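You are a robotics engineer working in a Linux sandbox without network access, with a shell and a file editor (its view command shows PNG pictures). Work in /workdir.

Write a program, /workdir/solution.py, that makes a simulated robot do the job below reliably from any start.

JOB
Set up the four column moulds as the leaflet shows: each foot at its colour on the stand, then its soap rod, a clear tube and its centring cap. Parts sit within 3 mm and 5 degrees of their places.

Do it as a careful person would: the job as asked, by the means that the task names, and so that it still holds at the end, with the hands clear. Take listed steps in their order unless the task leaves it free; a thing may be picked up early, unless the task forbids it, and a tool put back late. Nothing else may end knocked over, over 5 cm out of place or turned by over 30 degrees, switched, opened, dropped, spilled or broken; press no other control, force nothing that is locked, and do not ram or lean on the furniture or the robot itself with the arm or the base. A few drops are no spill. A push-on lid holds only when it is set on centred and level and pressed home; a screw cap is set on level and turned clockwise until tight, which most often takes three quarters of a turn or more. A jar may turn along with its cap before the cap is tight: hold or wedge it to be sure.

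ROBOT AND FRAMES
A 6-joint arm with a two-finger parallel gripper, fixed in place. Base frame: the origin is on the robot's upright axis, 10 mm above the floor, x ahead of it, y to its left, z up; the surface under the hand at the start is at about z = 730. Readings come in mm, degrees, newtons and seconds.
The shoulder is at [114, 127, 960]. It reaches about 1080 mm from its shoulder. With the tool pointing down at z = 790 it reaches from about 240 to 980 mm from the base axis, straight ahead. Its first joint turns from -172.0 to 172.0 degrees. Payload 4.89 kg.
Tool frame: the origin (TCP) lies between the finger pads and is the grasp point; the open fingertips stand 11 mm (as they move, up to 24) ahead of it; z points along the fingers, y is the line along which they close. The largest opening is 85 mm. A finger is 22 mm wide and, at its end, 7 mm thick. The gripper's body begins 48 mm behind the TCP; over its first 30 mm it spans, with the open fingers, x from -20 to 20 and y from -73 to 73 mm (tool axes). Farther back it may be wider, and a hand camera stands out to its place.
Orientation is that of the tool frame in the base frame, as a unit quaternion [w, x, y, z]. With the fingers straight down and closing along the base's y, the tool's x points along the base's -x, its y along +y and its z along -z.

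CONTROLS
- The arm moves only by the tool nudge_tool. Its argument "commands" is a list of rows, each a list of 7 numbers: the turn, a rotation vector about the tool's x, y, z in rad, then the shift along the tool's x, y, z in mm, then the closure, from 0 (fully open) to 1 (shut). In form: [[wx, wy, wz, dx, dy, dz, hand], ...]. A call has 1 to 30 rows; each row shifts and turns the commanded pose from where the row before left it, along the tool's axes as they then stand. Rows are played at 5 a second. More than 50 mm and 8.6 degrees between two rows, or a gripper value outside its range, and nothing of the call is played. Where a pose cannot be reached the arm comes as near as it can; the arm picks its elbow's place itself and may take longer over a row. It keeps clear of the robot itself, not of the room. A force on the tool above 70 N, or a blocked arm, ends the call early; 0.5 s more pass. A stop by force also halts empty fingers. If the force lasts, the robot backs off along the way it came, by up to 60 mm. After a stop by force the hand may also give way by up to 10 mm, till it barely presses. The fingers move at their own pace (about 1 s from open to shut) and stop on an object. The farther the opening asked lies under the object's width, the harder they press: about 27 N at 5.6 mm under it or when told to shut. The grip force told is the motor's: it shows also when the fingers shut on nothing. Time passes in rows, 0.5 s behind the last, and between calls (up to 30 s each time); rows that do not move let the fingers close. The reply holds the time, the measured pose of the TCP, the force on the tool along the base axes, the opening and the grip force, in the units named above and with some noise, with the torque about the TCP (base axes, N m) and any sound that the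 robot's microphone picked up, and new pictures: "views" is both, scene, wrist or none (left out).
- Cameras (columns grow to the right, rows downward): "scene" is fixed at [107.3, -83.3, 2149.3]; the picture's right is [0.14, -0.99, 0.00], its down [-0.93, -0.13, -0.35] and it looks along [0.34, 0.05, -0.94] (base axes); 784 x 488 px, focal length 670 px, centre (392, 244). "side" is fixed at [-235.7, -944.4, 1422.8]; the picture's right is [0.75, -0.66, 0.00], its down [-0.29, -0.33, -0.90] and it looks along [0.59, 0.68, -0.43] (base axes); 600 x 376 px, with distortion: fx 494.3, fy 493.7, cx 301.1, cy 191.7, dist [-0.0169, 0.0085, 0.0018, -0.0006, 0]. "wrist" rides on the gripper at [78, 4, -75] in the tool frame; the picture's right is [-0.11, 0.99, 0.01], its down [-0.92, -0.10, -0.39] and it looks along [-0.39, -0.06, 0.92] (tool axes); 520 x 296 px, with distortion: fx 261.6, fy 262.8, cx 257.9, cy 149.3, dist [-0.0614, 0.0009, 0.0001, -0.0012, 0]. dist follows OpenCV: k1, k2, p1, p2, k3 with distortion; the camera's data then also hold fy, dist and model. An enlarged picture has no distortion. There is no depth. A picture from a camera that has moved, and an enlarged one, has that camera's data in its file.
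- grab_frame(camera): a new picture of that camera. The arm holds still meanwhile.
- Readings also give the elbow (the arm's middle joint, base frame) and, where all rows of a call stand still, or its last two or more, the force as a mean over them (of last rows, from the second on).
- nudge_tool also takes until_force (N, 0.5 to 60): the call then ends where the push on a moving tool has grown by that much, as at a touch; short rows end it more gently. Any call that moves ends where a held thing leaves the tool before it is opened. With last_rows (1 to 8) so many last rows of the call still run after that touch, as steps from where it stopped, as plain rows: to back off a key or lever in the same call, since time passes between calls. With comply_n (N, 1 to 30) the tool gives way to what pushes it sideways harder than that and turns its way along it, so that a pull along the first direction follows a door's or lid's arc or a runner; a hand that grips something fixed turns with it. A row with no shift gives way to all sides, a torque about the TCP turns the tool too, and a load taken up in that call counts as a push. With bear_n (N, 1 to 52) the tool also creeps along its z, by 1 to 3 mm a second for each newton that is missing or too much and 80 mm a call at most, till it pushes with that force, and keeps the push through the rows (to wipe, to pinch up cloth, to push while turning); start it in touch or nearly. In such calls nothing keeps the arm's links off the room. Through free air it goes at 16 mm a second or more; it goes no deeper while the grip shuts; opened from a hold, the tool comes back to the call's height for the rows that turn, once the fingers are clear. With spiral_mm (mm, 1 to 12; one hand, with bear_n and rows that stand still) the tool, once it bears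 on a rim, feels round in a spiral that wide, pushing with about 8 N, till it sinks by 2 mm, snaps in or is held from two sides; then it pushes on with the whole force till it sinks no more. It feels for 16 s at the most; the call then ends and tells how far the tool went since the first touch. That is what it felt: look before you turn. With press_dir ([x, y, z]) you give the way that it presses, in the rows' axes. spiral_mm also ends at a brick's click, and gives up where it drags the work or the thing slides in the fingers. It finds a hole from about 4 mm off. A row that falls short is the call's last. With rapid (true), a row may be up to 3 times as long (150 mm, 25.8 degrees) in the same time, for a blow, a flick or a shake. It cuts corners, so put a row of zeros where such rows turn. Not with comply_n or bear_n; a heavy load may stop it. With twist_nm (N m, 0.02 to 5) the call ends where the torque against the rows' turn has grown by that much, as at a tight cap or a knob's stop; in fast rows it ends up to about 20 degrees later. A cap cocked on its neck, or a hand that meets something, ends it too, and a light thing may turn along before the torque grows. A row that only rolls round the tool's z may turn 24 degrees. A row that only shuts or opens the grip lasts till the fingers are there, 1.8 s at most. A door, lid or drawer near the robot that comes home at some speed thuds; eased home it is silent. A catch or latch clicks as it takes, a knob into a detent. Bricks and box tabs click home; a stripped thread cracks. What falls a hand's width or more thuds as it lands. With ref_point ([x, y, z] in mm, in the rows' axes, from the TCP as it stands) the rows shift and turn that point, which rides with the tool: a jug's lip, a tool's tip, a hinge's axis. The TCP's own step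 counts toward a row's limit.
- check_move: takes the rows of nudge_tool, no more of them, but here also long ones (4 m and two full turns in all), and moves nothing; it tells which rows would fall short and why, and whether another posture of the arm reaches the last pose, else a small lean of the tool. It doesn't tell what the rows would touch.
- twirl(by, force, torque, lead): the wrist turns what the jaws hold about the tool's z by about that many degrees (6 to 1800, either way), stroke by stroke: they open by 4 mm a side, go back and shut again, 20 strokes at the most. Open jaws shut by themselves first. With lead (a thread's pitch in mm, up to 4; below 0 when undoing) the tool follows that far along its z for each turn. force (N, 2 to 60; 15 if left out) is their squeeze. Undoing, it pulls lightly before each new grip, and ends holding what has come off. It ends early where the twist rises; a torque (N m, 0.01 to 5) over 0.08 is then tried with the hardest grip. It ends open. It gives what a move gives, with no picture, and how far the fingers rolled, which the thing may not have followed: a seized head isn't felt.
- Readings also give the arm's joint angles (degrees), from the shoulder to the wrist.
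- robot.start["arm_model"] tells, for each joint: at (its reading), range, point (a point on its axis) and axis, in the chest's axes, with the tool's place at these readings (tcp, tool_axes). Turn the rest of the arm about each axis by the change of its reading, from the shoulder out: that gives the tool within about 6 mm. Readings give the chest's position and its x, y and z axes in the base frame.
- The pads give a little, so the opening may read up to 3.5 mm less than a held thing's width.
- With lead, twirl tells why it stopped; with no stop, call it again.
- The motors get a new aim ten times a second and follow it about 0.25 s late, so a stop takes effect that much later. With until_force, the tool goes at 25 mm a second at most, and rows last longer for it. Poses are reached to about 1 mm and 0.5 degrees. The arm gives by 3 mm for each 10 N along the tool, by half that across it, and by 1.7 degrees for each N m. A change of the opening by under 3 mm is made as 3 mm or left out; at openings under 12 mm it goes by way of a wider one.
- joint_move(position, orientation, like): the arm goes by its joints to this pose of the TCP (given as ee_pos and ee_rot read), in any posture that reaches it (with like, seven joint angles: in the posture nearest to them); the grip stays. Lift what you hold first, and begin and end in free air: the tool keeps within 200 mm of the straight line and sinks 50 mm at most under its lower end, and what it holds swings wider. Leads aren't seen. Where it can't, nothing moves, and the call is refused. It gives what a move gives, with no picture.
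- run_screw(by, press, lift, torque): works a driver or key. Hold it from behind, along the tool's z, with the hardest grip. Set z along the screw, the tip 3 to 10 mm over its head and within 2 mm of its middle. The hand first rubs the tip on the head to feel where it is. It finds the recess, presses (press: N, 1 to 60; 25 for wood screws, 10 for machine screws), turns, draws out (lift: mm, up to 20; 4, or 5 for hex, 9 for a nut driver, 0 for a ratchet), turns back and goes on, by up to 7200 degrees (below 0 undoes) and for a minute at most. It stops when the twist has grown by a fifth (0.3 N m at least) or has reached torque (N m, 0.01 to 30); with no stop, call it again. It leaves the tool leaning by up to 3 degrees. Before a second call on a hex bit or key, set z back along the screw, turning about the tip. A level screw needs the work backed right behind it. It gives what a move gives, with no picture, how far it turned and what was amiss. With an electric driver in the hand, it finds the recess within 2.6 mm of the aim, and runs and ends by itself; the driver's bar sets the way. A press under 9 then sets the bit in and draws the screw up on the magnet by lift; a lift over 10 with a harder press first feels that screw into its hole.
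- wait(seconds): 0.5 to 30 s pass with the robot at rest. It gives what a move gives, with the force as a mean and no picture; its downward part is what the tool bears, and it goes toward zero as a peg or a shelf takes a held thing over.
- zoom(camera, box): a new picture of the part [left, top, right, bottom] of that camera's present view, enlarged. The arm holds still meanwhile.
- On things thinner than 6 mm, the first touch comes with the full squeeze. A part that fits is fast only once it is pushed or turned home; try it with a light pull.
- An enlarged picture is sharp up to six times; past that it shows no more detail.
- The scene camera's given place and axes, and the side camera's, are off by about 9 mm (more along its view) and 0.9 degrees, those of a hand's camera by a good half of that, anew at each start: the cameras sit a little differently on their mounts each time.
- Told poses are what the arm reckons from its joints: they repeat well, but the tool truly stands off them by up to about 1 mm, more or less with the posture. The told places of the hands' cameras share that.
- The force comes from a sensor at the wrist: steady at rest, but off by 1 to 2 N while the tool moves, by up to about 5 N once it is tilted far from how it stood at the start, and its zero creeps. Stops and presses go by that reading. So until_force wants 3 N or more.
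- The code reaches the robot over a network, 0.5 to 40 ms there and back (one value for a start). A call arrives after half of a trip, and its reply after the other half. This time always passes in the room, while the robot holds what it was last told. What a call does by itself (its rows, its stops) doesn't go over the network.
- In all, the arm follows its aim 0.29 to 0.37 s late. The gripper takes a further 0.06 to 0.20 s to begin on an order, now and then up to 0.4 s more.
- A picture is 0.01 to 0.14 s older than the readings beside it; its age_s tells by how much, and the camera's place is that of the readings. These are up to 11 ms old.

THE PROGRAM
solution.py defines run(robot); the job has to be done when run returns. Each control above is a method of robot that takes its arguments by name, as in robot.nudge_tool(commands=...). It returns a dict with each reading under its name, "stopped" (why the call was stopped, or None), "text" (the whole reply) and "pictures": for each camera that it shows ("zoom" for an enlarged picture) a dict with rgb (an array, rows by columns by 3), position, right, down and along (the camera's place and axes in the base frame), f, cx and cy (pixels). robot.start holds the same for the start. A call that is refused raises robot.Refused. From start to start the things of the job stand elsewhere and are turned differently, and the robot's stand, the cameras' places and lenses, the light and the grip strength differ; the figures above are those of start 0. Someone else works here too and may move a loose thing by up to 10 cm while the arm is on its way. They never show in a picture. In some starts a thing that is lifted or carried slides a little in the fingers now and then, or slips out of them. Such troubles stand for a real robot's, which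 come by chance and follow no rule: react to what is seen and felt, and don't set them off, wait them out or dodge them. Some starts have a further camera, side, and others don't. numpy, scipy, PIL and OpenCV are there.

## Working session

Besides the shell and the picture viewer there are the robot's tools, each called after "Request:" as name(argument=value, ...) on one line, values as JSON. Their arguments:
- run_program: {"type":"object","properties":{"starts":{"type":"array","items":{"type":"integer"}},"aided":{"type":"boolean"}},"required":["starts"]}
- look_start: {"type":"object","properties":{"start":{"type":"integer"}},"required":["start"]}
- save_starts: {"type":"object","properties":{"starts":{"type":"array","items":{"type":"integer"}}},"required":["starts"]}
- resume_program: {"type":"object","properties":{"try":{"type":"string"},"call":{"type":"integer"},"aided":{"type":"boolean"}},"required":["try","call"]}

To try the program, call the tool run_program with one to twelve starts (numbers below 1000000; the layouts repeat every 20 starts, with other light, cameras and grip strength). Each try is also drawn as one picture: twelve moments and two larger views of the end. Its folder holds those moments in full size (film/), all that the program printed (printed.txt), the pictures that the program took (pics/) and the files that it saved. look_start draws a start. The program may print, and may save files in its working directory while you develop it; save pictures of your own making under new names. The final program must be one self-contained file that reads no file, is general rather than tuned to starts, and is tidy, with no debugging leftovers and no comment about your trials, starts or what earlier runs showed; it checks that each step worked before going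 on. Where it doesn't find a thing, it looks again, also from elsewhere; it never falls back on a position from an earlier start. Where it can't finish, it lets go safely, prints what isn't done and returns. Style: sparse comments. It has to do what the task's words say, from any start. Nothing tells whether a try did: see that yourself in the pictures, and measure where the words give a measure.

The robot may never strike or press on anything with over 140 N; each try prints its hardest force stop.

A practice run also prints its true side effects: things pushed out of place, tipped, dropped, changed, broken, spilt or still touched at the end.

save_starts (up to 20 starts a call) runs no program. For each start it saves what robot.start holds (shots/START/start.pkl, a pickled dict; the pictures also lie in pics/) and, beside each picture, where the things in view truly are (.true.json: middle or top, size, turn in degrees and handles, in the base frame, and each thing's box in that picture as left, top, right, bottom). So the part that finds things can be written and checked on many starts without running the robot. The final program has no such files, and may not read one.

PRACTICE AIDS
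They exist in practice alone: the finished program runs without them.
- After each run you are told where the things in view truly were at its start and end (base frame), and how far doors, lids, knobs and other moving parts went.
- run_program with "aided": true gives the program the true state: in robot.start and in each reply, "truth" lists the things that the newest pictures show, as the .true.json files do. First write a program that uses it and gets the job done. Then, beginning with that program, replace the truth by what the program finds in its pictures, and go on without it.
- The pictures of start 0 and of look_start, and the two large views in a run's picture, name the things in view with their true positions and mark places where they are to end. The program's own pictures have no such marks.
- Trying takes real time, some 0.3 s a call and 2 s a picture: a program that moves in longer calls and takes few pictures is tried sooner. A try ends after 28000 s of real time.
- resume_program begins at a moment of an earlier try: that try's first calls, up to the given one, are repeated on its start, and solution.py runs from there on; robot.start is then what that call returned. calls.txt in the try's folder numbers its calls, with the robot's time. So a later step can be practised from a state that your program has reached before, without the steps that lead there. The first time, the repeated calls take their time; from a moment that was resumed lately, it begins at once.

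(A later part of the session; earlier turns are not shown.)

View /workdir/my/m0.png

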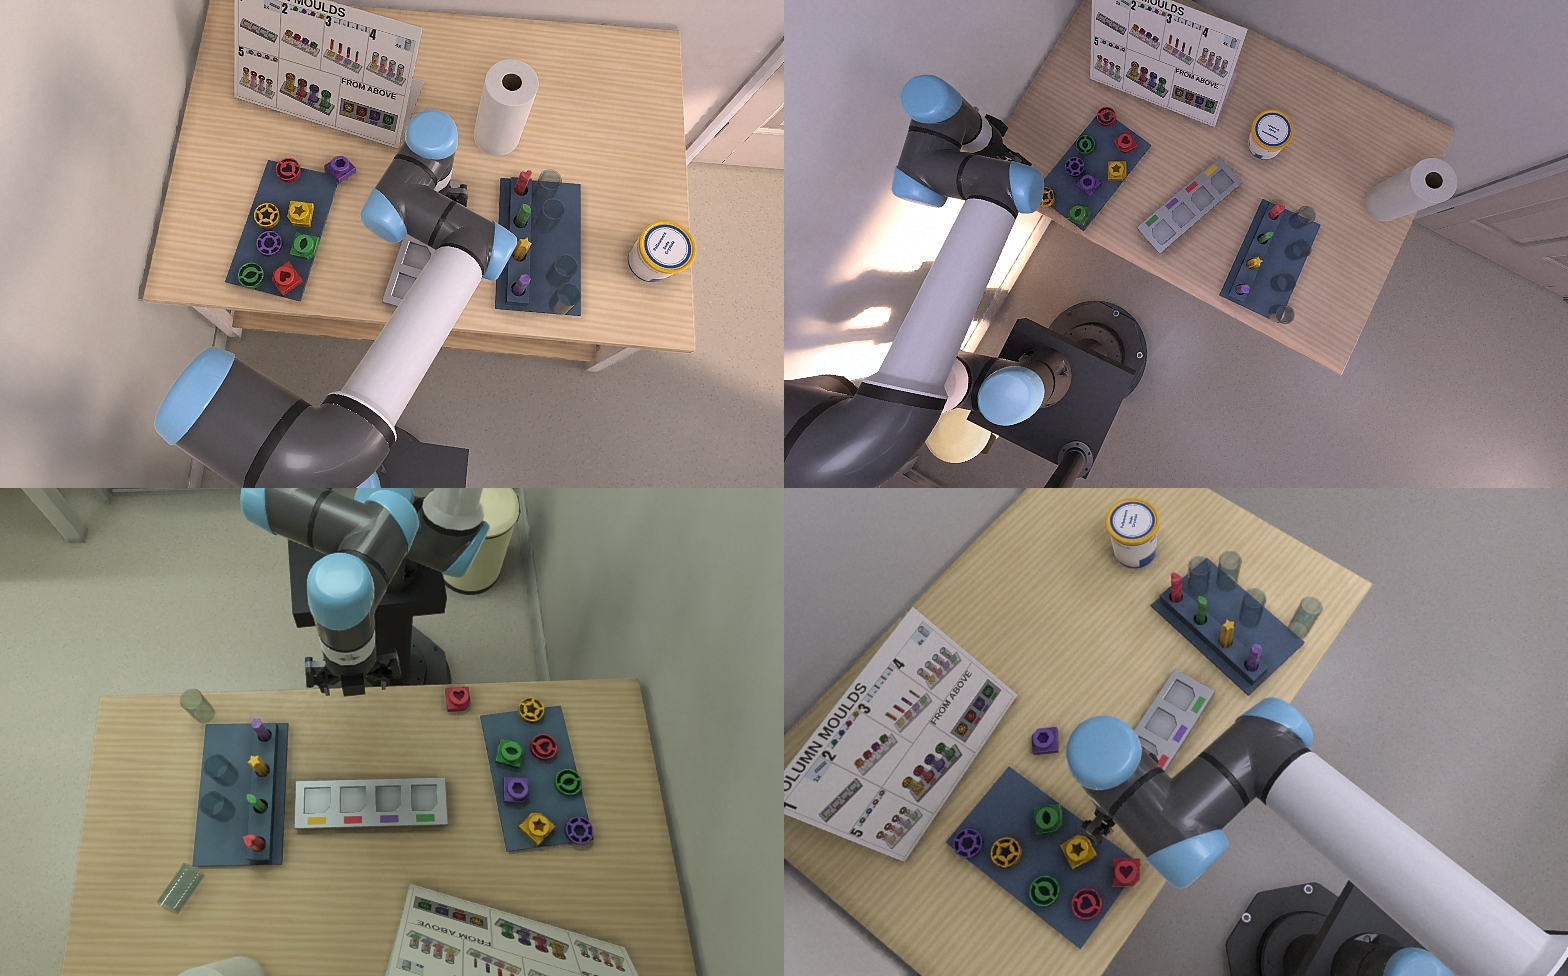

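View /workdir/my/m4.png

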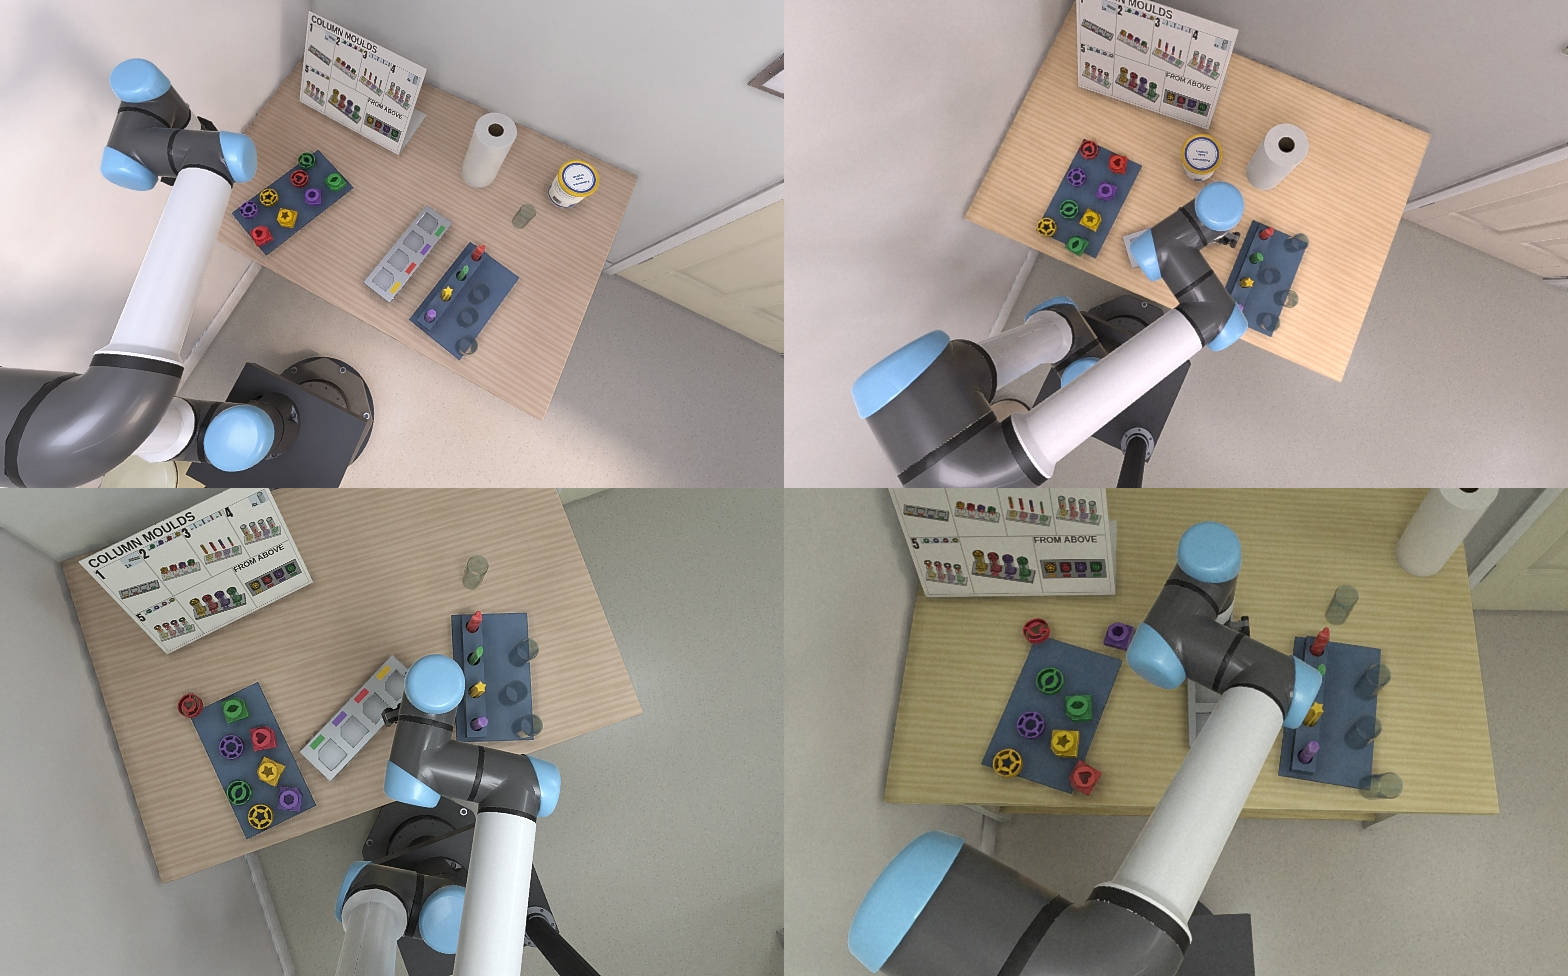

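View /workdir/my/m8.png

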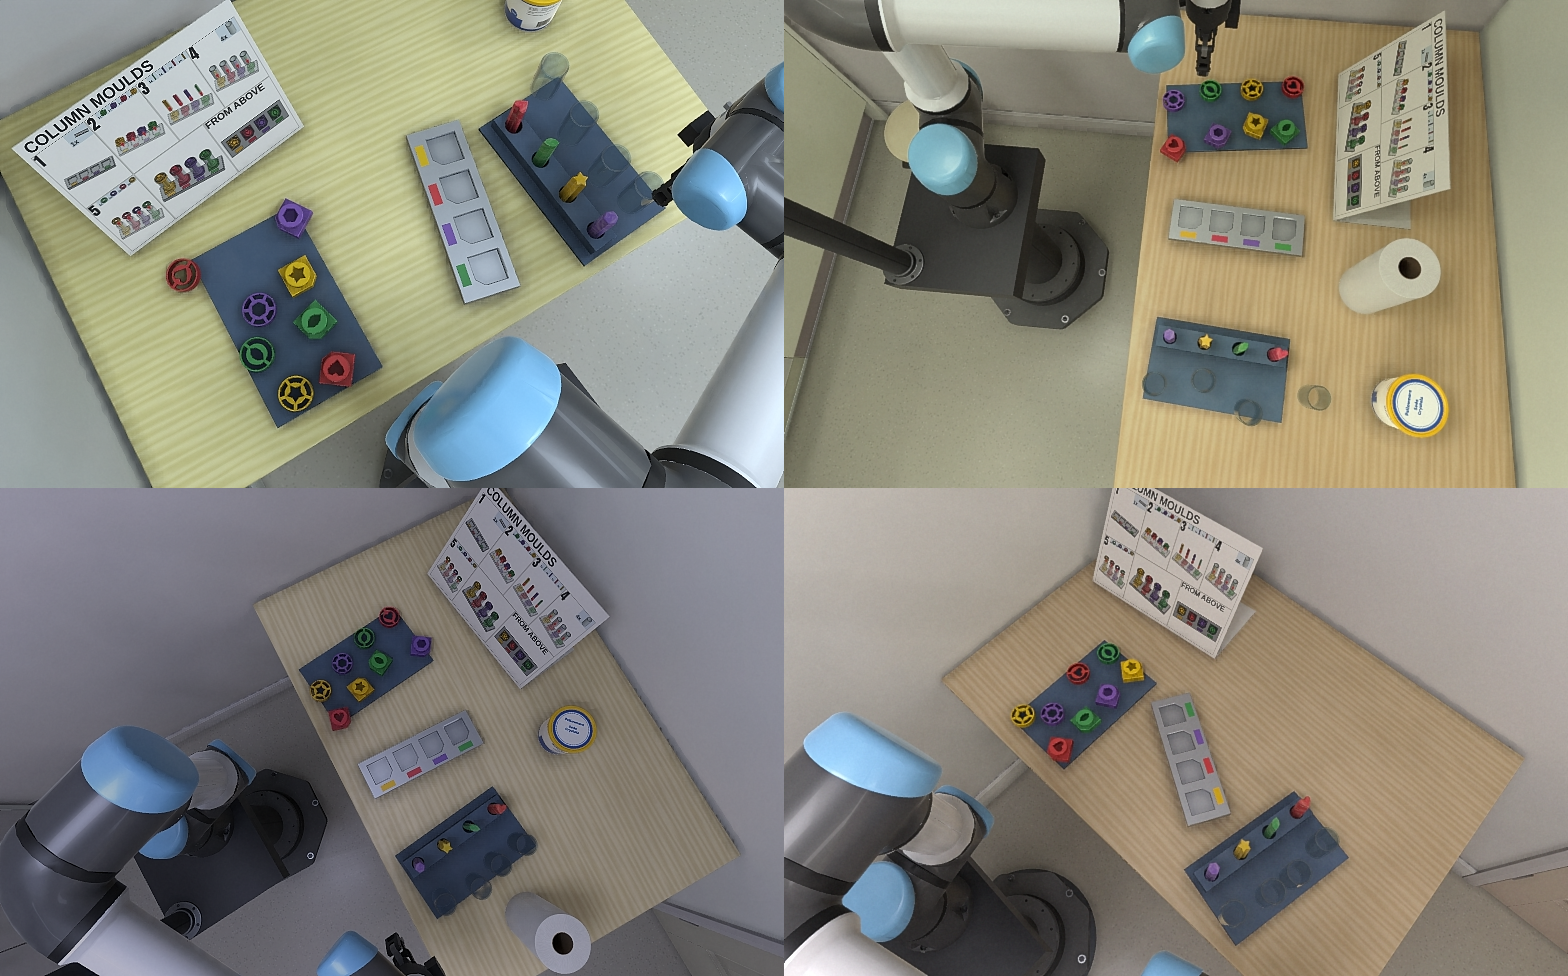

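View /workdir/my/m12.png

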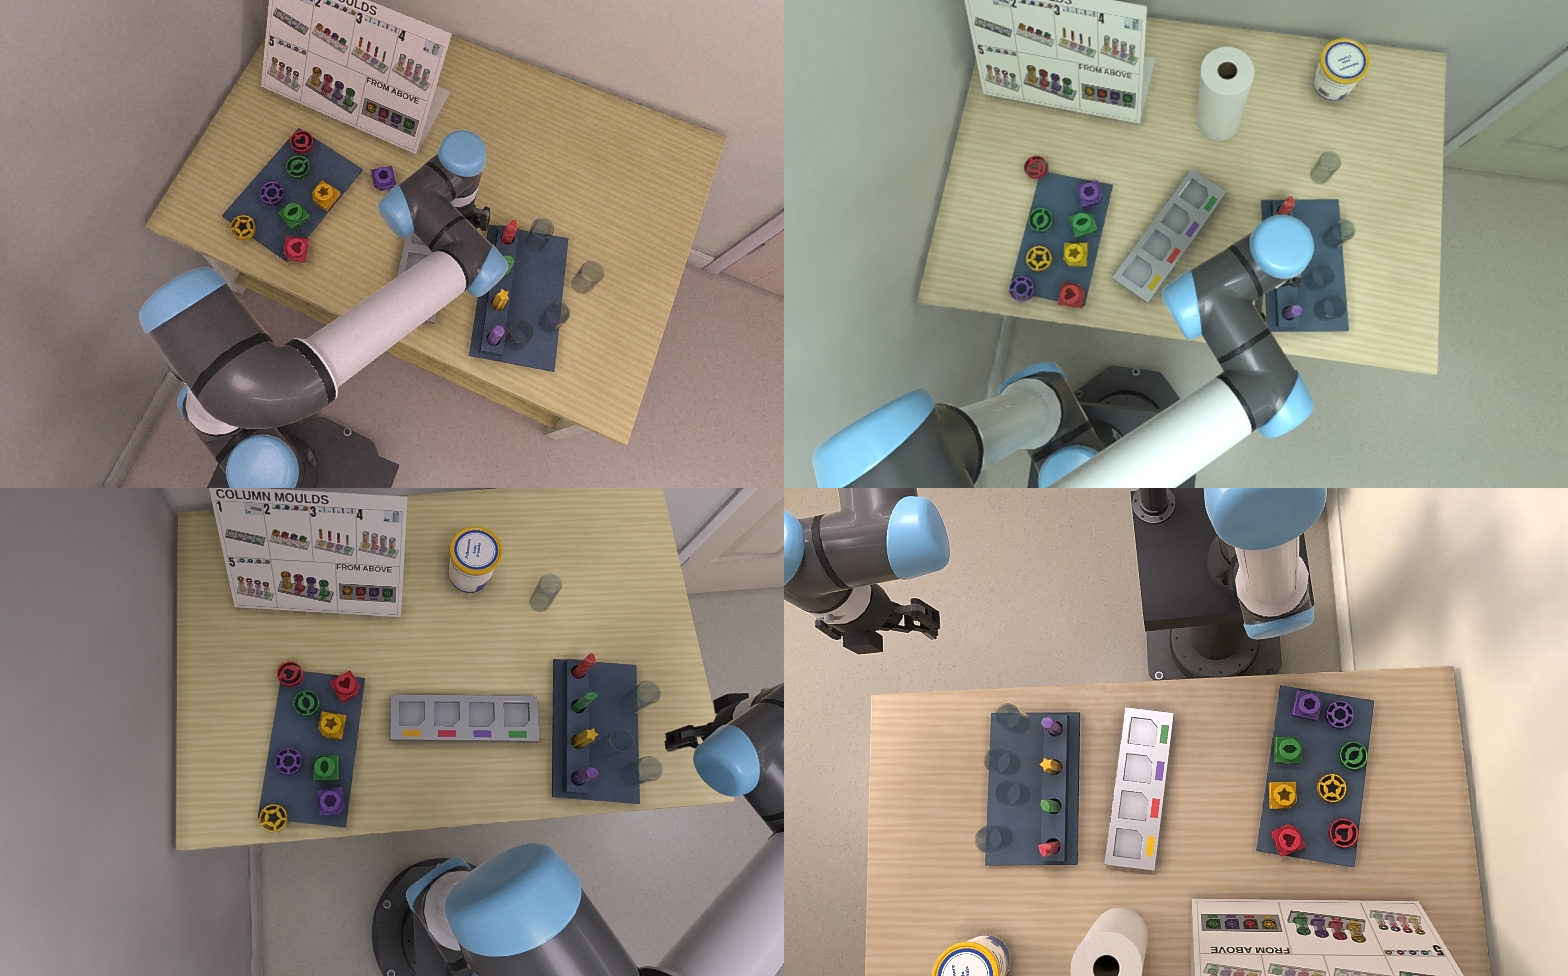

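View /workdir/my/m16.png

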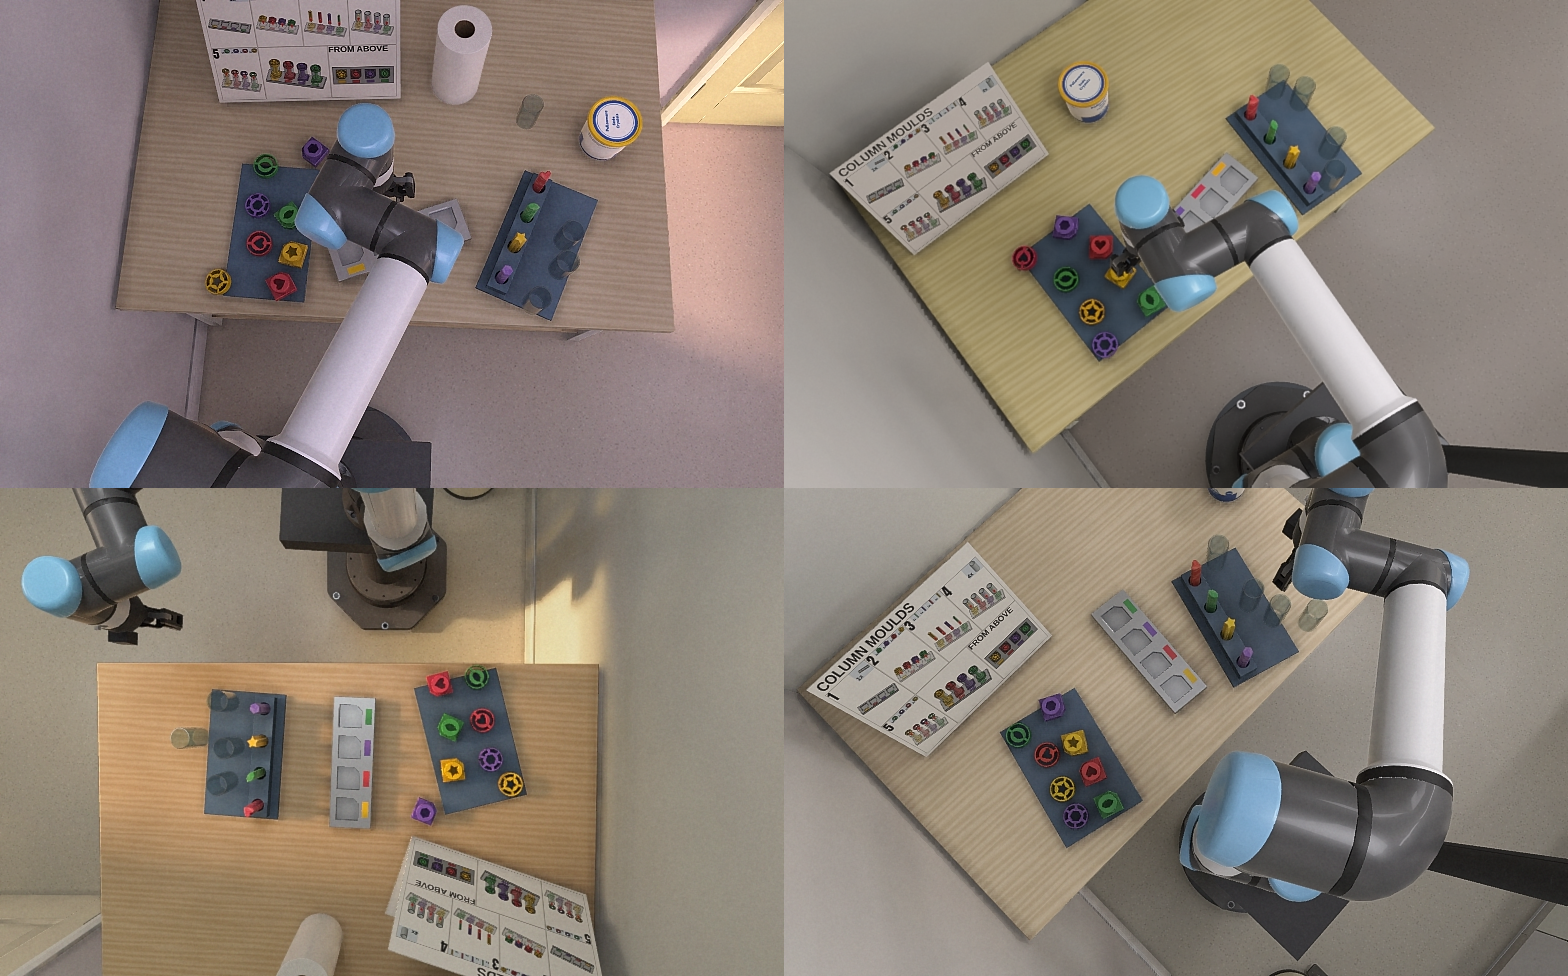

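```bash
cd /workdir; mkdir -p dev; cat > dev/base0.py <<'EOF'
import pickle, json
import numpy as np
from scipy.spatial.transform import Rotation as Rot

def quat_R(q):
    return Rot.from_quat([q[1], q[2], q[3], q[0]]).as_matrix()

def down(yaw):
    return Rot.from_euler('z', yaw, degrees=True).as_matrix() @ np.diag([-1., 1., -1.])

class Arm:
    def __init__(s, robot):
        s.r = robot; s.last = robot.start; s.hand = 0.
    @property
    def p(s): return np.array(s.last['ee_pos'], float)
    @property
    def R(s): return quat_R(s.last['ee_rot'])
    def go(s, p, R=None, step=45, **kw):
        R0, p0 = s.R, s.p
        R = R0 if R is None else R
        p = np.array(p, float)
        w = Rot.from_matrix(R0.T @ R).as_rotvec()
        n = int(max(1, np.ceil(np.linalg.norm(p - p0) / step), np.ceil(np.degrees(np.linalg.norm(w)) / 8.3)))
        rows = []
        Rc = R0
        for i in range(n):
            rows.append([*(w / n), *(Rc.T @ (p - p0) / n), s.hand])
            Rc = Rc @ Rot.from_rotvec(w / n).as_matrix()
        s.last = s.r.nudge_tool(commands=[[float(x) for x in r] for r in rows], **kw)
        print('go', p, '->', s.last['ee_pos'], np.degrees(Rot.from_matrix(s.R.T @ R).as_rotvec()).round(2), s.last['stopped'], s.last['clock'], s.last['joint angles'])
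        return s.last
EOF
cat dev/base0.py > solution.py; cat >> solution.py <<'EOF'
def run(robot):
    a = Arm(robot)
    print(robot.start.get('truth'))
    for box in ([0,0,320,260],[130,100,310,215],[400,110,530,200],[400,220,530,310],[230,190,360,300],[230,290,370,420],[490,40,660,250]):
        r = robot.zoom(camera='scene', box=box)
        print({k:v for k,v in r.items() if k not in('pictures','truth')})
        z = r['pictures']['zoom']; print(z['rgb'].shape, {k:v for k,v in z.items() if k!='rgb'})
    a.go([400,-250,950], down(0))
    a.go([400,-250,900], down(40), views='wrist')
    r = robot.zoom(camera='wrist', box=[130,74,390,222])
    z = r['pictures']['zoom']; print(z['rgb'].shape, {k:v for k,v in z.items() if k!='rgb'})
    r = robot.zoom(camera='wrist', box=[200,74,300,174])
    z = r['pictures']['zoom']; print(z['rgb'].shape, {k:v for k,v in z.items() if k!='rgb'})
    r = robot.zoom(camera='wrist', box=[0,0,520,296])
    z = r['pictures']['zoom']; print(z['rgb'].shape, {k:v for k,v in z.items() if k!='rgb'})
    print({k:v for k,v in a.last['pictures']['wrist'].items() if k!='rgb'})
    print(a.last['text'])
EOF
```

```text
(no output)
```

Request:
run_program(starts=[8], aided=true)

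```text
start 8: the program ran to its end; ended at 4 s after 12 calls; force stops 0; side effects: none; picture: runs/002_start8/film.png
truly, at the start (base frame, mm): column mould stand middle [481.0, -247.0, 755.0], turned 162.0 degrees; yellow mould foot middle [549.0, 60.0, 769.0], turned -96.0 degrees; yellow soap star rod middle [389.0, -411.0, 809.0], turned -53.0 degrees; clear mould tube middle [314.0, -509.0, 797.0], turned 76.0 degrees; yellow centring cap middle [386.0, 177.0, 760.0], turned -160.0 degrees; red mould foot middle [379.0, 97.0, 769.0], turned 48.0 degrees; red soap heart rod middle [550.0, -417.0, 809.0], turned 0.0 degrees; clear mould tube middle [384.0, -496.0, 797.0], turned 6.0 degrees; red centring cap middle [672.0, 225.0, 757.0], turned 21.0 degrees; purple mould foot middle [644.0, 11.0, 769.0], turned 118.0 degrees; purple soap hexagon rod middle [308.0, -410.0, 809.0], turned -2.0 degrees; clear mould tube middle [479.0, -504.0, 797.0], turned -118.0 degrees; purple centring cap middle [541.0, 149.0, 760.0], turned 29.0 degrees; green mould foot middle [466.0, 82.0, 769.0], turned -169.0 degrees; green soap leaf rod middle [468.0, -413.0, 809.0], turned 143.0 degrees; clear mould tube middle [582.0, -521.0, 797.0], turned -75.0 degrees
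truly, at the end (base frame, mm): column mould stand middle [481.0, -247.0, 755.0], turned 162.0 degrees; yellow mould foot middle [549.0, 60.0, 769.0], turned -96.0 degrees; yellow soap star rod middle [389.0, -411.0, 809.0], turned -53.0 degrees; clear mould tube middle [314.0, -509.0, 797.0], turned 76.0 degrees; yellow centring cap middle [386.0, 177.0, 760.0], turned -160.0 degrees; red mould foot middle [379.0, 97.0, 769.0], turned 48.0 degrees; red soap heart rod middle [550.0, -417.0, 809.0], turned 0.0 degrees; clear mould tube middle [384.0, -496.0, 797.0], turned 6.0 degrees; red centring cap middle [672.0, 225.0, 757.0], turned 21.0 degrees; purple mould foot middle [644.0, 11.0, 769.0], turned 118.0 degrees; purple soap hexagon rod middle [308.0, -410.0, 809.0], turned -2.0 degrees; clear mould tube middle [479.0, -504.0, 797.0], turned -118.0 degrees; purple centring cap middle [541.0, 149.0, 760.0], turned 29.0 degrees; green mould foot middle [466.0, 82.0, 769.0], turned -169.0 degrees; green soap leaf rod middle [468.0, -413.0, 809.0], turned 143.0 degrees; clear mould tube middle [582.0, -521.0, 797.0], turned -75.0 degrees
, 'age_s': 0.104}
{'stopped': None, 'text': '3.75 times; it has an f, cx and cy of its own', '3.75 times; it has an f, cx and cy of its own': ''}
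(488, 784, 3) {'position': array([ 296.2,   58.4, 1884.5]), 'right': array([-0.5758, -0.8176,  0.    ]), 'down': array([-0.7933,  0.5586, -0.2421]), 'along': array([ 0.1979, -0.1394, -0.9703]), 'f': 2429.2, 'cx': 737.4, 'cy': -172.7, 'age_s': 0.077}
{'stopped': None, 'text': '2.32 times; it has an f, cx and cy of its own', '2.32 times; it has an f, cx and cy of its own': ''}
(488, 784, 3) {'position': array([ 296.2,   58.4, 1884.5]), 'right': array([-0.5758, -0.8176,  0.    ]), 'down': array([-0.7933,  0.5586, -0.2421]), 'along': array([ 0.1979, -0.1394, -0.9703]), 'f': 1503.8, 'cx': -33.3, 'cy': 474.1, 'age_s': 0.097}
go [ 400. -250.  950.] -> [399.9, -249.7, 950.0] [-0.23 -0.11  0.  ] None 2.0 [-54.7, -5.7, 0.0, 124.9, 119.3, 90.2, -54.7]
go [ 400. -250.  900.] -> [400.1, -249.8, 900.3] [ 0.35  0.37 -0.12] None 3.6 [-55.0, -0.9, 0.0, 129.1, 127.7, 89.6, -94.9]
(295, 520, 3) {'position': array([ 339.6, -304. ,  979.4]), 'right': array([-0.6073,  0.7939, -0.0321]), 'down': array([0.7115, 0.5614, 0.4224]), 'along': array([ 0.3534,  0.2337, -0.9058]), 'f': 465.3, 'cx': 258.6, 'cy': 155.1, 'age_s': 0.048}
(295, 520, 3) {'position': array([ 339.6, -304. ,  979.4]), 'right': array([-0.6071,  0.794 , -0.0321]), 'down': array([0.7116, 0.5613, 0.4224]), 'along': array([ 0.3535,  0.2336, -0.9058]), 'f': 694.6, 'cx': 288.5, 'cy': 229.4, 'age_s': 0.035}
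(295, 520, 3) {'position': array([ 339.6, -304. ,  979.4]), 'right': array([-0.6071,  0.794 , -0.0322]), 'down': array([0.7116, 0.5613, 0.4224]), 'along': array([ 0.3535,  0.2335, -0.9058]), 'f': 233.0, 'cx': 258.5, 'cy': 151.6, 'age_s': 0.045}
{'position': array([ 339.6, -304. ,  979.4]), 'right': array([-0.6074,  0.7938, -0.0321]), 'down': array([0.7115, 0.5615, 0.4224]), 'along': array([ 0.3534,  0.2338, -0.9058]), 'f': 236.3, 'cx': 259.7, 'cy': 151.6, 'fy': 236.5, 'dist': array([-0.0406,  0.0265,  0.0014, -0.0013,  0.    ]), 'model': 'radial', 'age_s': 0.038}
clock: 3.6
ee_pos: [400.1, -249.8, 900.3]
ee_rot: [0.002, -0.341, 0.94, 0.004]
wrist_force: [0.3, -0.7, 0.7]
moment: [0.08, 0.05, 0.02]
gripper_width: 85.3
grasp_force: 0.0
joint angles: [-55.0, -0.9, 0.0, 129.1, 127.7, 89.6, -94.9]
elbow: [61.9, 10.0, 1384.9]
joints allow a turn about the tool's z of: [270.0, -80.0]
chest position: [-0.0, -0.2, 960.0]
chest axes: [[1.0, 0.0, 0.0], [0.0, 1.0, 0.0], [0.0, 0.0, 1.0]]
```

```bash
cd /workdir; ls runs/002_start8 runs/002_start8/*/; cat runs/002_start8/calls.txt; head -c 1500 runs/002_start8/printed.txt; cat > dev/tile.py <<'EOF'
import sys,cv2,numpy as np
def tile(ims,cols,out,scale=1):
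    h=max(i.shape[0] for i in ims);w=max(i.shape[1] for i in ims)
    rows=(len(ims)+cols-1)//cols
    M=np.zeros((rows*h,cols*w,3),np.uint8)
    for k,i in enumerate(ims):
        M[k//cols*h:k//cols*h+i.shape[0],k%cols*w:k%cols*w+i.shape[1]]=i
    if scale!=1: M=cv2.resize(M,None,fx=scale,fy=scale,interpolation=cv2.INTER_AREA if scale<1 else cv2.INTER_CUBIC)
    cv2.imwrite(out,M)
if __name__=='__main__':
    tile([cv2.imread(f) for f in sys.argv[4:]],int(sys.argv[2]),sys.argv[1],float(sys.argv[3]))
EOF
python3 dev/tile.py my/t.png 2 1 $(ls runs/002_start8/pics/*zoom*.png | head -6)
```

```text
runs/002_start8:
calls.txt
film
film.png
pics
printed.txt
solution.py

runs/002_start8/film/:
00_0s.png
01_0s.png
02_0s.png
03_0s.png
04_0s.png
05_0s.png
06_4s.png
07_4s.png
08_4s.png
09_4s.png
10_4s.png
11_4s.png

runs/002_start8/pics/:
000_scene.json
000_scene.png
000_side.json
000_side.png
000_wrist.json
000_wrist.png
001_zoom.json
001_zoom.png
002_zoom.json
002_zoom.png
003_zoom.json
003_zoom.png
004_zoom.json
004_zoom.png
005_zoom.json
005_zoom.png
006_zoom.json
006_zoom.png
007_zoom.json
007_zoom.png
009_wrist.json
009_wrist.png
010_zoom.json
010_zoom.png
011_zoom.json
011_zoom.png
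012_zoom.json
012_zoom.png
1 0.0 s zoom
2 0.1 s zoom
3 0.1 s zoom
4 0.1 s zoom
5 0.1 s zoom
6 0.2 s zoom
7 0.2 s zoom
8 2.0 s nudge_tool
9 3.6 s nudge_tool
10 3.6 s zoom
11 3.7 s zoom
12 3.7 s zoom
[{'name': 'column mould stand', 'centre': [481.0, -247.0, 755.0], 'size': [330.0, 104.0, 21.0], 'yaw': 162.0, 'tilt': 0, 'foot_top_z': [744.0, 765.0]}, {'name': 'yellow mould foot', 'centre': [549.0, 60.0, 769.0], 'size': [54.0, 54.0, 34.0], 'yaw': -96.0, 'tilt': 0, 'foot_top_z': [752.0, 786.0]}, {'name': 'yellow soap star rod', 'centre': [389.0, -411.0, 809.0], 'size': [27.0, 25.0, 108.0], 'yaw': -53.0, 'tilt': 0, 'foot_top_z': [755.0, 863.0]}, {'name': 'clear mould tube', 'centre': [314.0, -509.0, 797.0], 'size': [51.0, 51.0, 90.0], 'yaw': 76.0, 'tilt': 0, 'foot_top_z': [752.0, 842.0]}, {'name': 'yellow centring cap', 'centre': [386.0, 177.0, 760.0], 'size': [58.0, 58.0, 16.0], 'yaw': -160.0, 'tilt': 0, 'foot_top_z': [752.0, 768.0]}, {'name': 'red mould foot', 'centre': [379.0, 97.0, 769.0], 'size': [54.0, 54.0, 34.0], 'yaw': 48.0, 'tilt': 0, 'foot_top_z': [752.0, 786.0]}, {'name': 'red soap heart rod', 'centre': [550.0, -417.0, 809.0], 'size': [26.0, 23.0, 108.0], 'yaw': 0.0, 'tilt': 0, 'foot_top_z': [755.0, 863.0]}, {'name': 'clear mould tube', 'centre': [384.0, -496.0, 797.0], 'size': [51.0, 51.0, 90.0], 'yaw': 6.0, 'tilt': 0, 'foot_top_z': [752.0, 842.0]}, {'name': 'red centring cap', 'centre': [672.0, 225.0, 757.0], 'size': [58.0, 58.0, 16.0], 'yaw': 21.0, 'tilt': 9, 'foot_top_z': [743.0, 771.0]}, {'name': 'purple mould foot', 'centre': [644.0, 11.0, 769.0], 'size': [54.0, 54.0, 34.0], 'yaw': 118.0, 'tilt': 0, 'foot_top_z': [752.0, 786.0]}, {'name': 'purple soap hexago
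```

View /workdir/my/t.png

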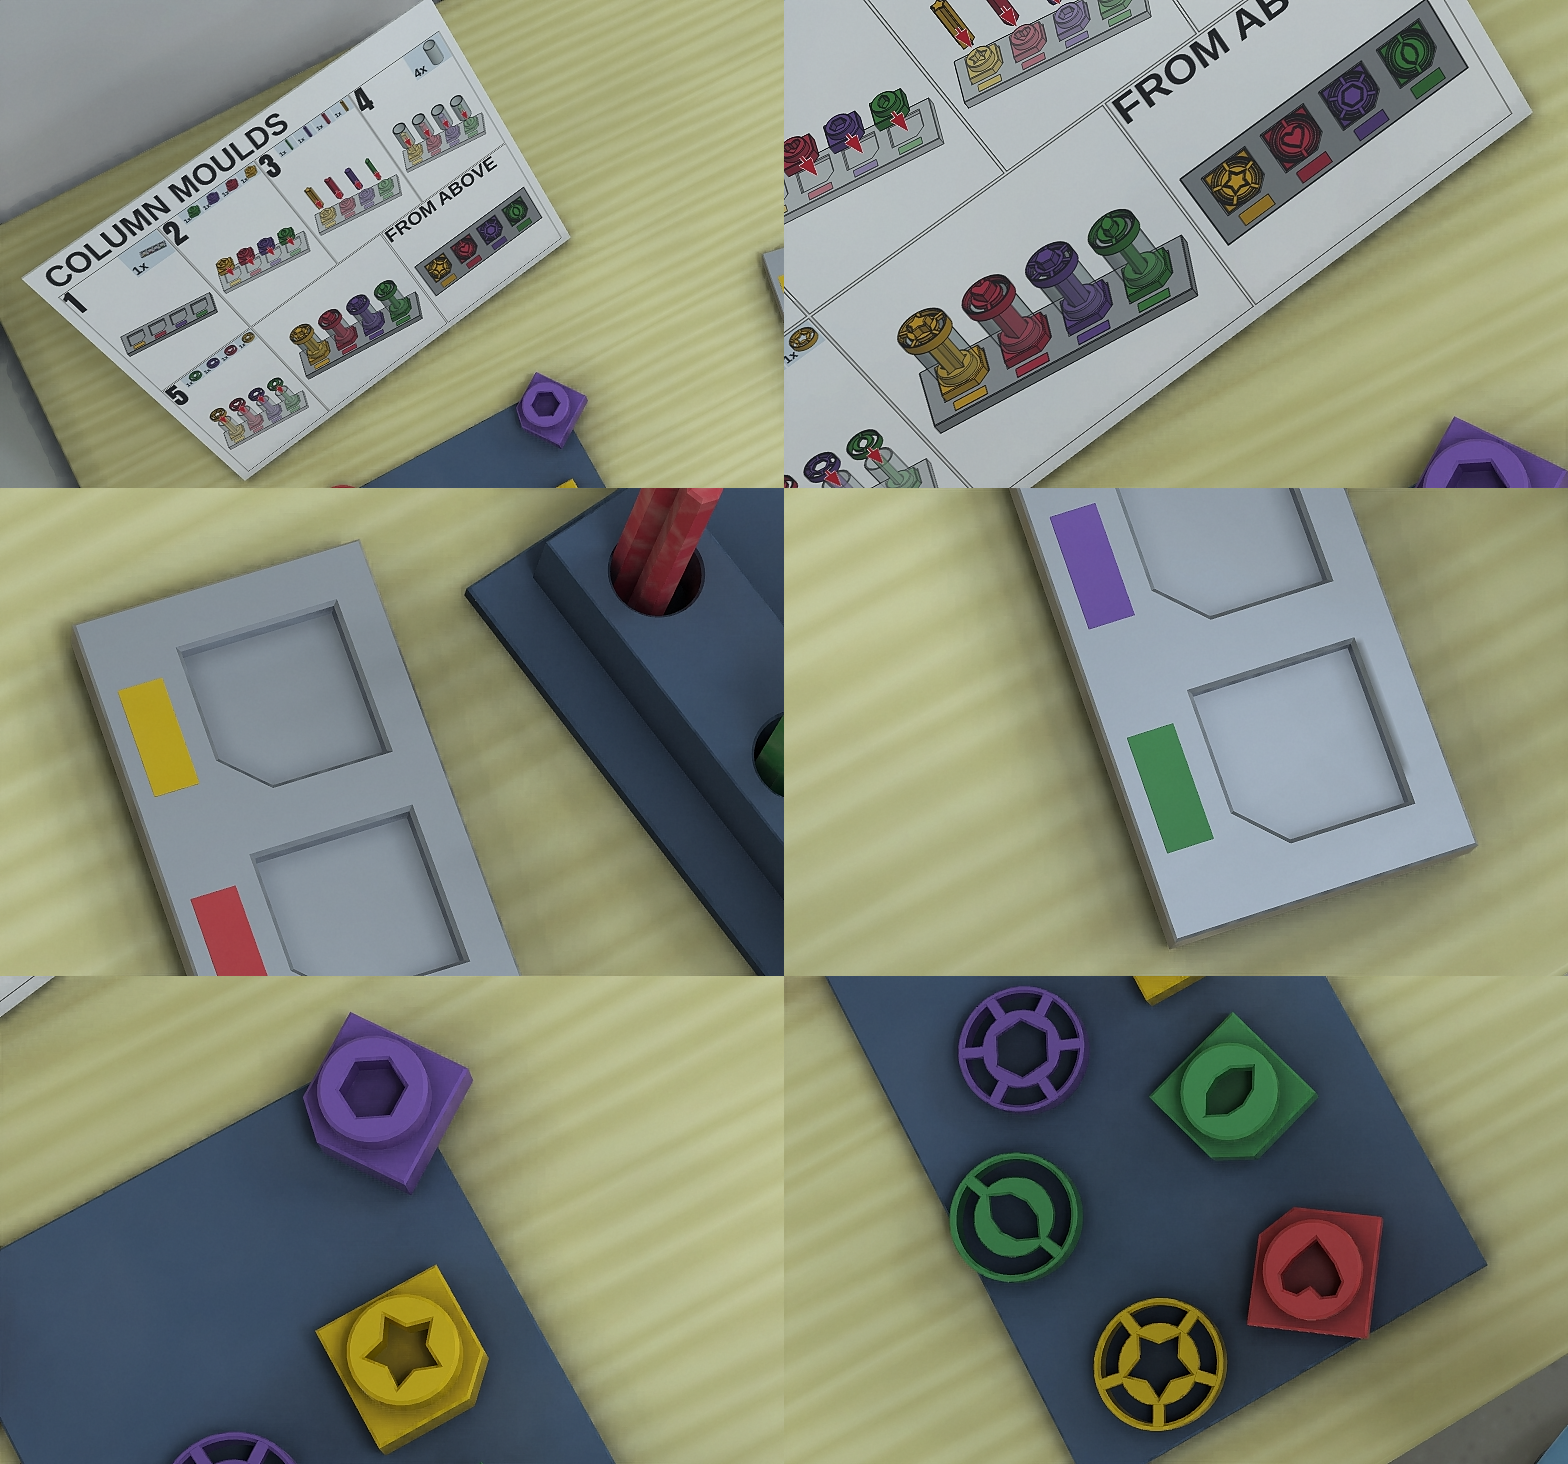

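```bash
cd /workdir; P=runs/002_start8/pics; python3 dev/tile.py my/t.png 2 1 $P/007_zoom.png $P/009_wrist.png $P/010_zoom.png $P/000_side.png; cat $P/010_zoom.json
```

```text
{"position": [339.6, -304.0, 979.4], "right": [-0.6073, 0.7939, -0.0321], "down": [0.7115, 0.5614, 0.4224], "along": [0.3534, 0.2337, -0.9058], "f": 465.3, "cx": 258.6, "cy": 155.1, "age_s": 0.048}
```

View /workdir/my/t.png

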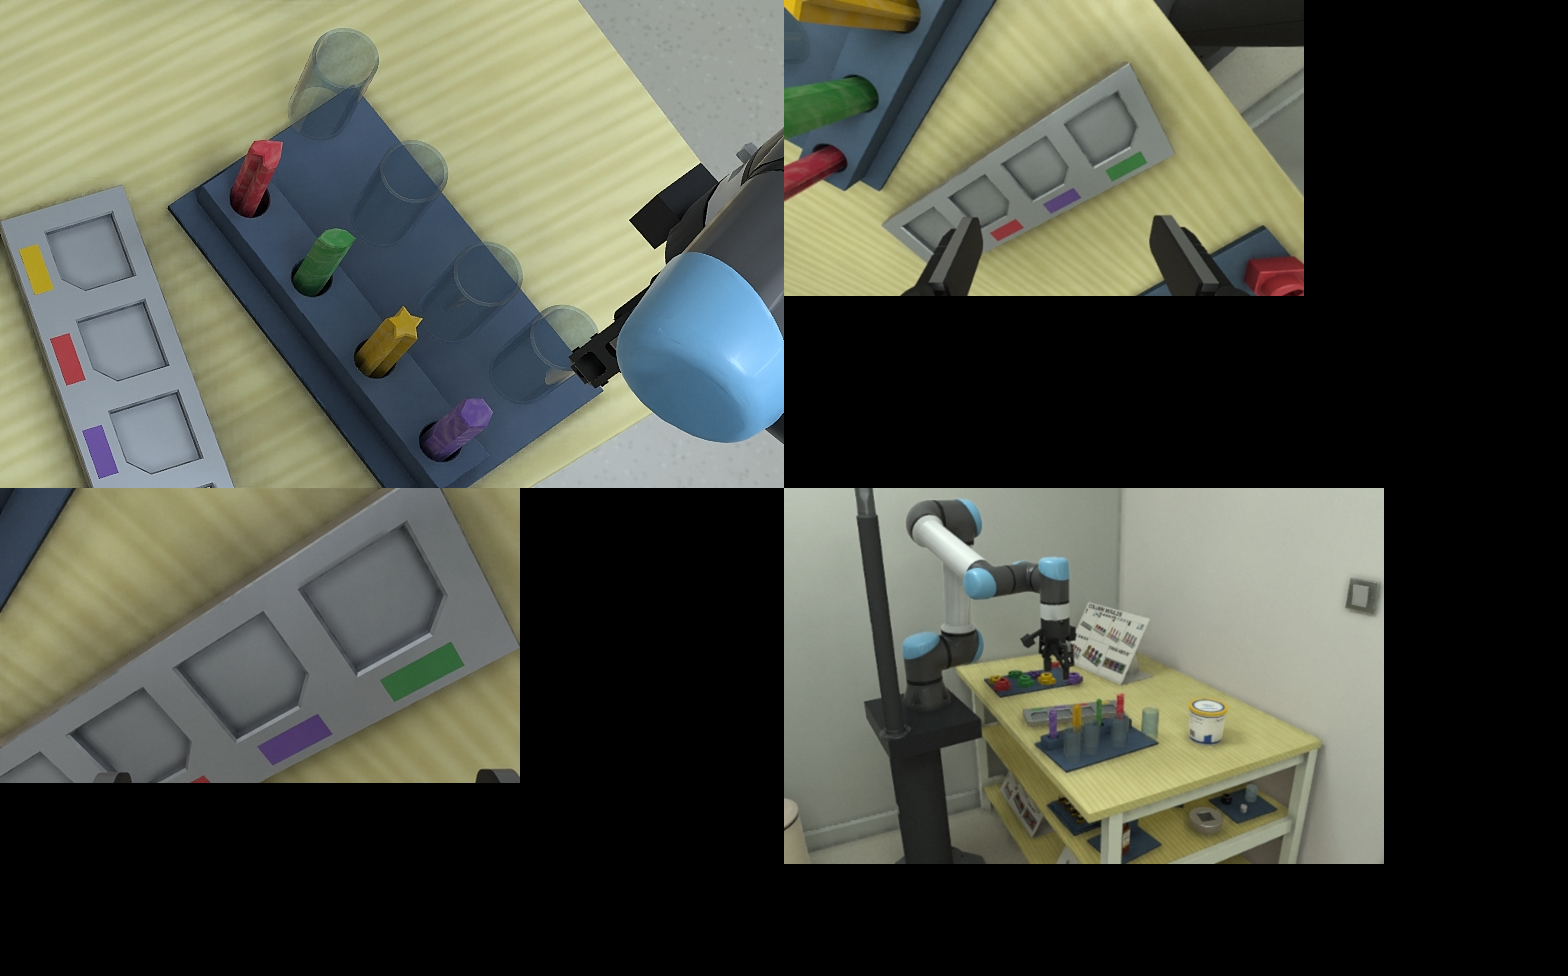

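```bash
cd /workdir; cat >> dev/base0.py <<'EOF'

def project(c, P):
    d = np.atleast_2d(P) - c['position']
    z = d @ c['along']; x = d @ c['right'] / z; y = d @ c['down'] / z
    if 'dist' in c:
        k1, k2, p1, p2, k3 = c['dist']; r2 = x*x + y*y
        g = 1 + k1*r2 + k2*r2*r2
        x, y = x*g + 2*p1*x*y + p2*(r2+2*x*x), y*g + p1*(r2+2*y*y) + 2*p2*x*y
    return np.c_[c['cx'] + c['f']*x, c['cy'] + c.get('fy', c['f'])*y]

class Rig(Arm):
    def __init__(s, robot):
        super().__init__(robot)
        c = robot.start['pictures']['wrist']; s.c0 = c
        s.ct = s.R.T @ (c['position'] - s.p)
        s.cR = s.R.T @ np.c_[c['right'], c['down'], c['along']]
        s.data = []
    def cam(s):
        c = dict(s.c0); M = s.R @ s.cR
        c.update(position=s.p + s.R @ s.ct, right=M[:,0], down=M[:,1], along=M[:,2])
        return c
    def view_from(s, P, d, yaw, off, tilt=0):
        R = down(yaw) @ Rot.from_euler('y', tilt, degrees=True).as_matrix()
        ray = R @ np.array([-np.sin(np.radians(off)), 0, np.cos(np.radians(off))])
        s.go(np.array(P) - d*ray - R @ s.ct, R)
        s.last = s.r.wait(seconds=0.5)
        print('   settled', s.last['ee_pos'], np.degrees(Rot.from_matrix(s.R.T @ R).as_rotvec()).round(2))
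    def shot(s, tag, P, rad):
        c = s.cam(); u = project(c, P)[0]
        h = max(25, c['f']*rad/((np.array(P)-c['position']) @ c['along'])); h = min(h,148); w = h*520/296
        x0 = np.clip(u[0]-w, 0, 520-2*w); y0 = np.clip(u[1]-h, 0, 296-2*h)
        r = s.r.zoom(camera='wrist', box=[int(x0), int(y0), int(x0+2*w), int(y0+2*h)])
        s.data.append(dict(tag=tag, pic=r['pictures']['zoom'], p=s.p, R=s.R, width=s.last['gripper_width'], joints=s.last['joint angles']))
EOF
cat dev/base0.py > solution.py; cat >> solution.py <<'EOF'
def run(robot):
    a = Rig(robot)
    T = {}
    for t in robot.start['truth']: T[t['name']] = t
    T['green centring cap'] = dict(centre=[468,202,760])
    S = np.array(T['column mould stand']['centre']) + [0,0,10]
    yw = np.radians(T['column mould stand']['yaw']); ax = np.array([np.cos(yw), np.sin(yw), 0])
    a.go([300,-300,1050])
    for yaw, tilt, d in ((70,0,330),(70,-25,300),(-20,0,330),(-110,0,250),(-110,-25,300),(-200,0,330),(-200,20,300)):
        a.view_from(S, d, yaw, 20, tilt)
        for k in (-1,1):
            a.shot('stand', S+k*ax*75, 65)
    for name, t in T.items():
        if 'stand' in name: continue
        P = np.array(t['centre'], float)
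        rad = 42
        if 'rod' in name: P[2] += 48; rad = 24
        if 'tube' in name: P[2] += 35
        for yaw, tilt in ((-100,20),(-100,-20),(30,0)):
            a.view_from(P, 230 if rad>30 and 'tube' not in name else 190, yaw, 20, tilt)
            a.shot(name, P, rad)
    a.go([450,-100,950], down(0))
    for h in (0,.3,.6,.8,1):
        a.hand = h
        a.last = robot.nudge_tool(commands=[[0,0,0,0,0,0,h]], views='both')
        print(h, a.last['gripper_width'], a.last['grasp_force'], a.last['clock'])
        a.shot('fingers', a.p, 200)
    pickle.dump((a.data, robot.start), open('data.pkl','wb'))
EOF
```

```text
(no output)
```

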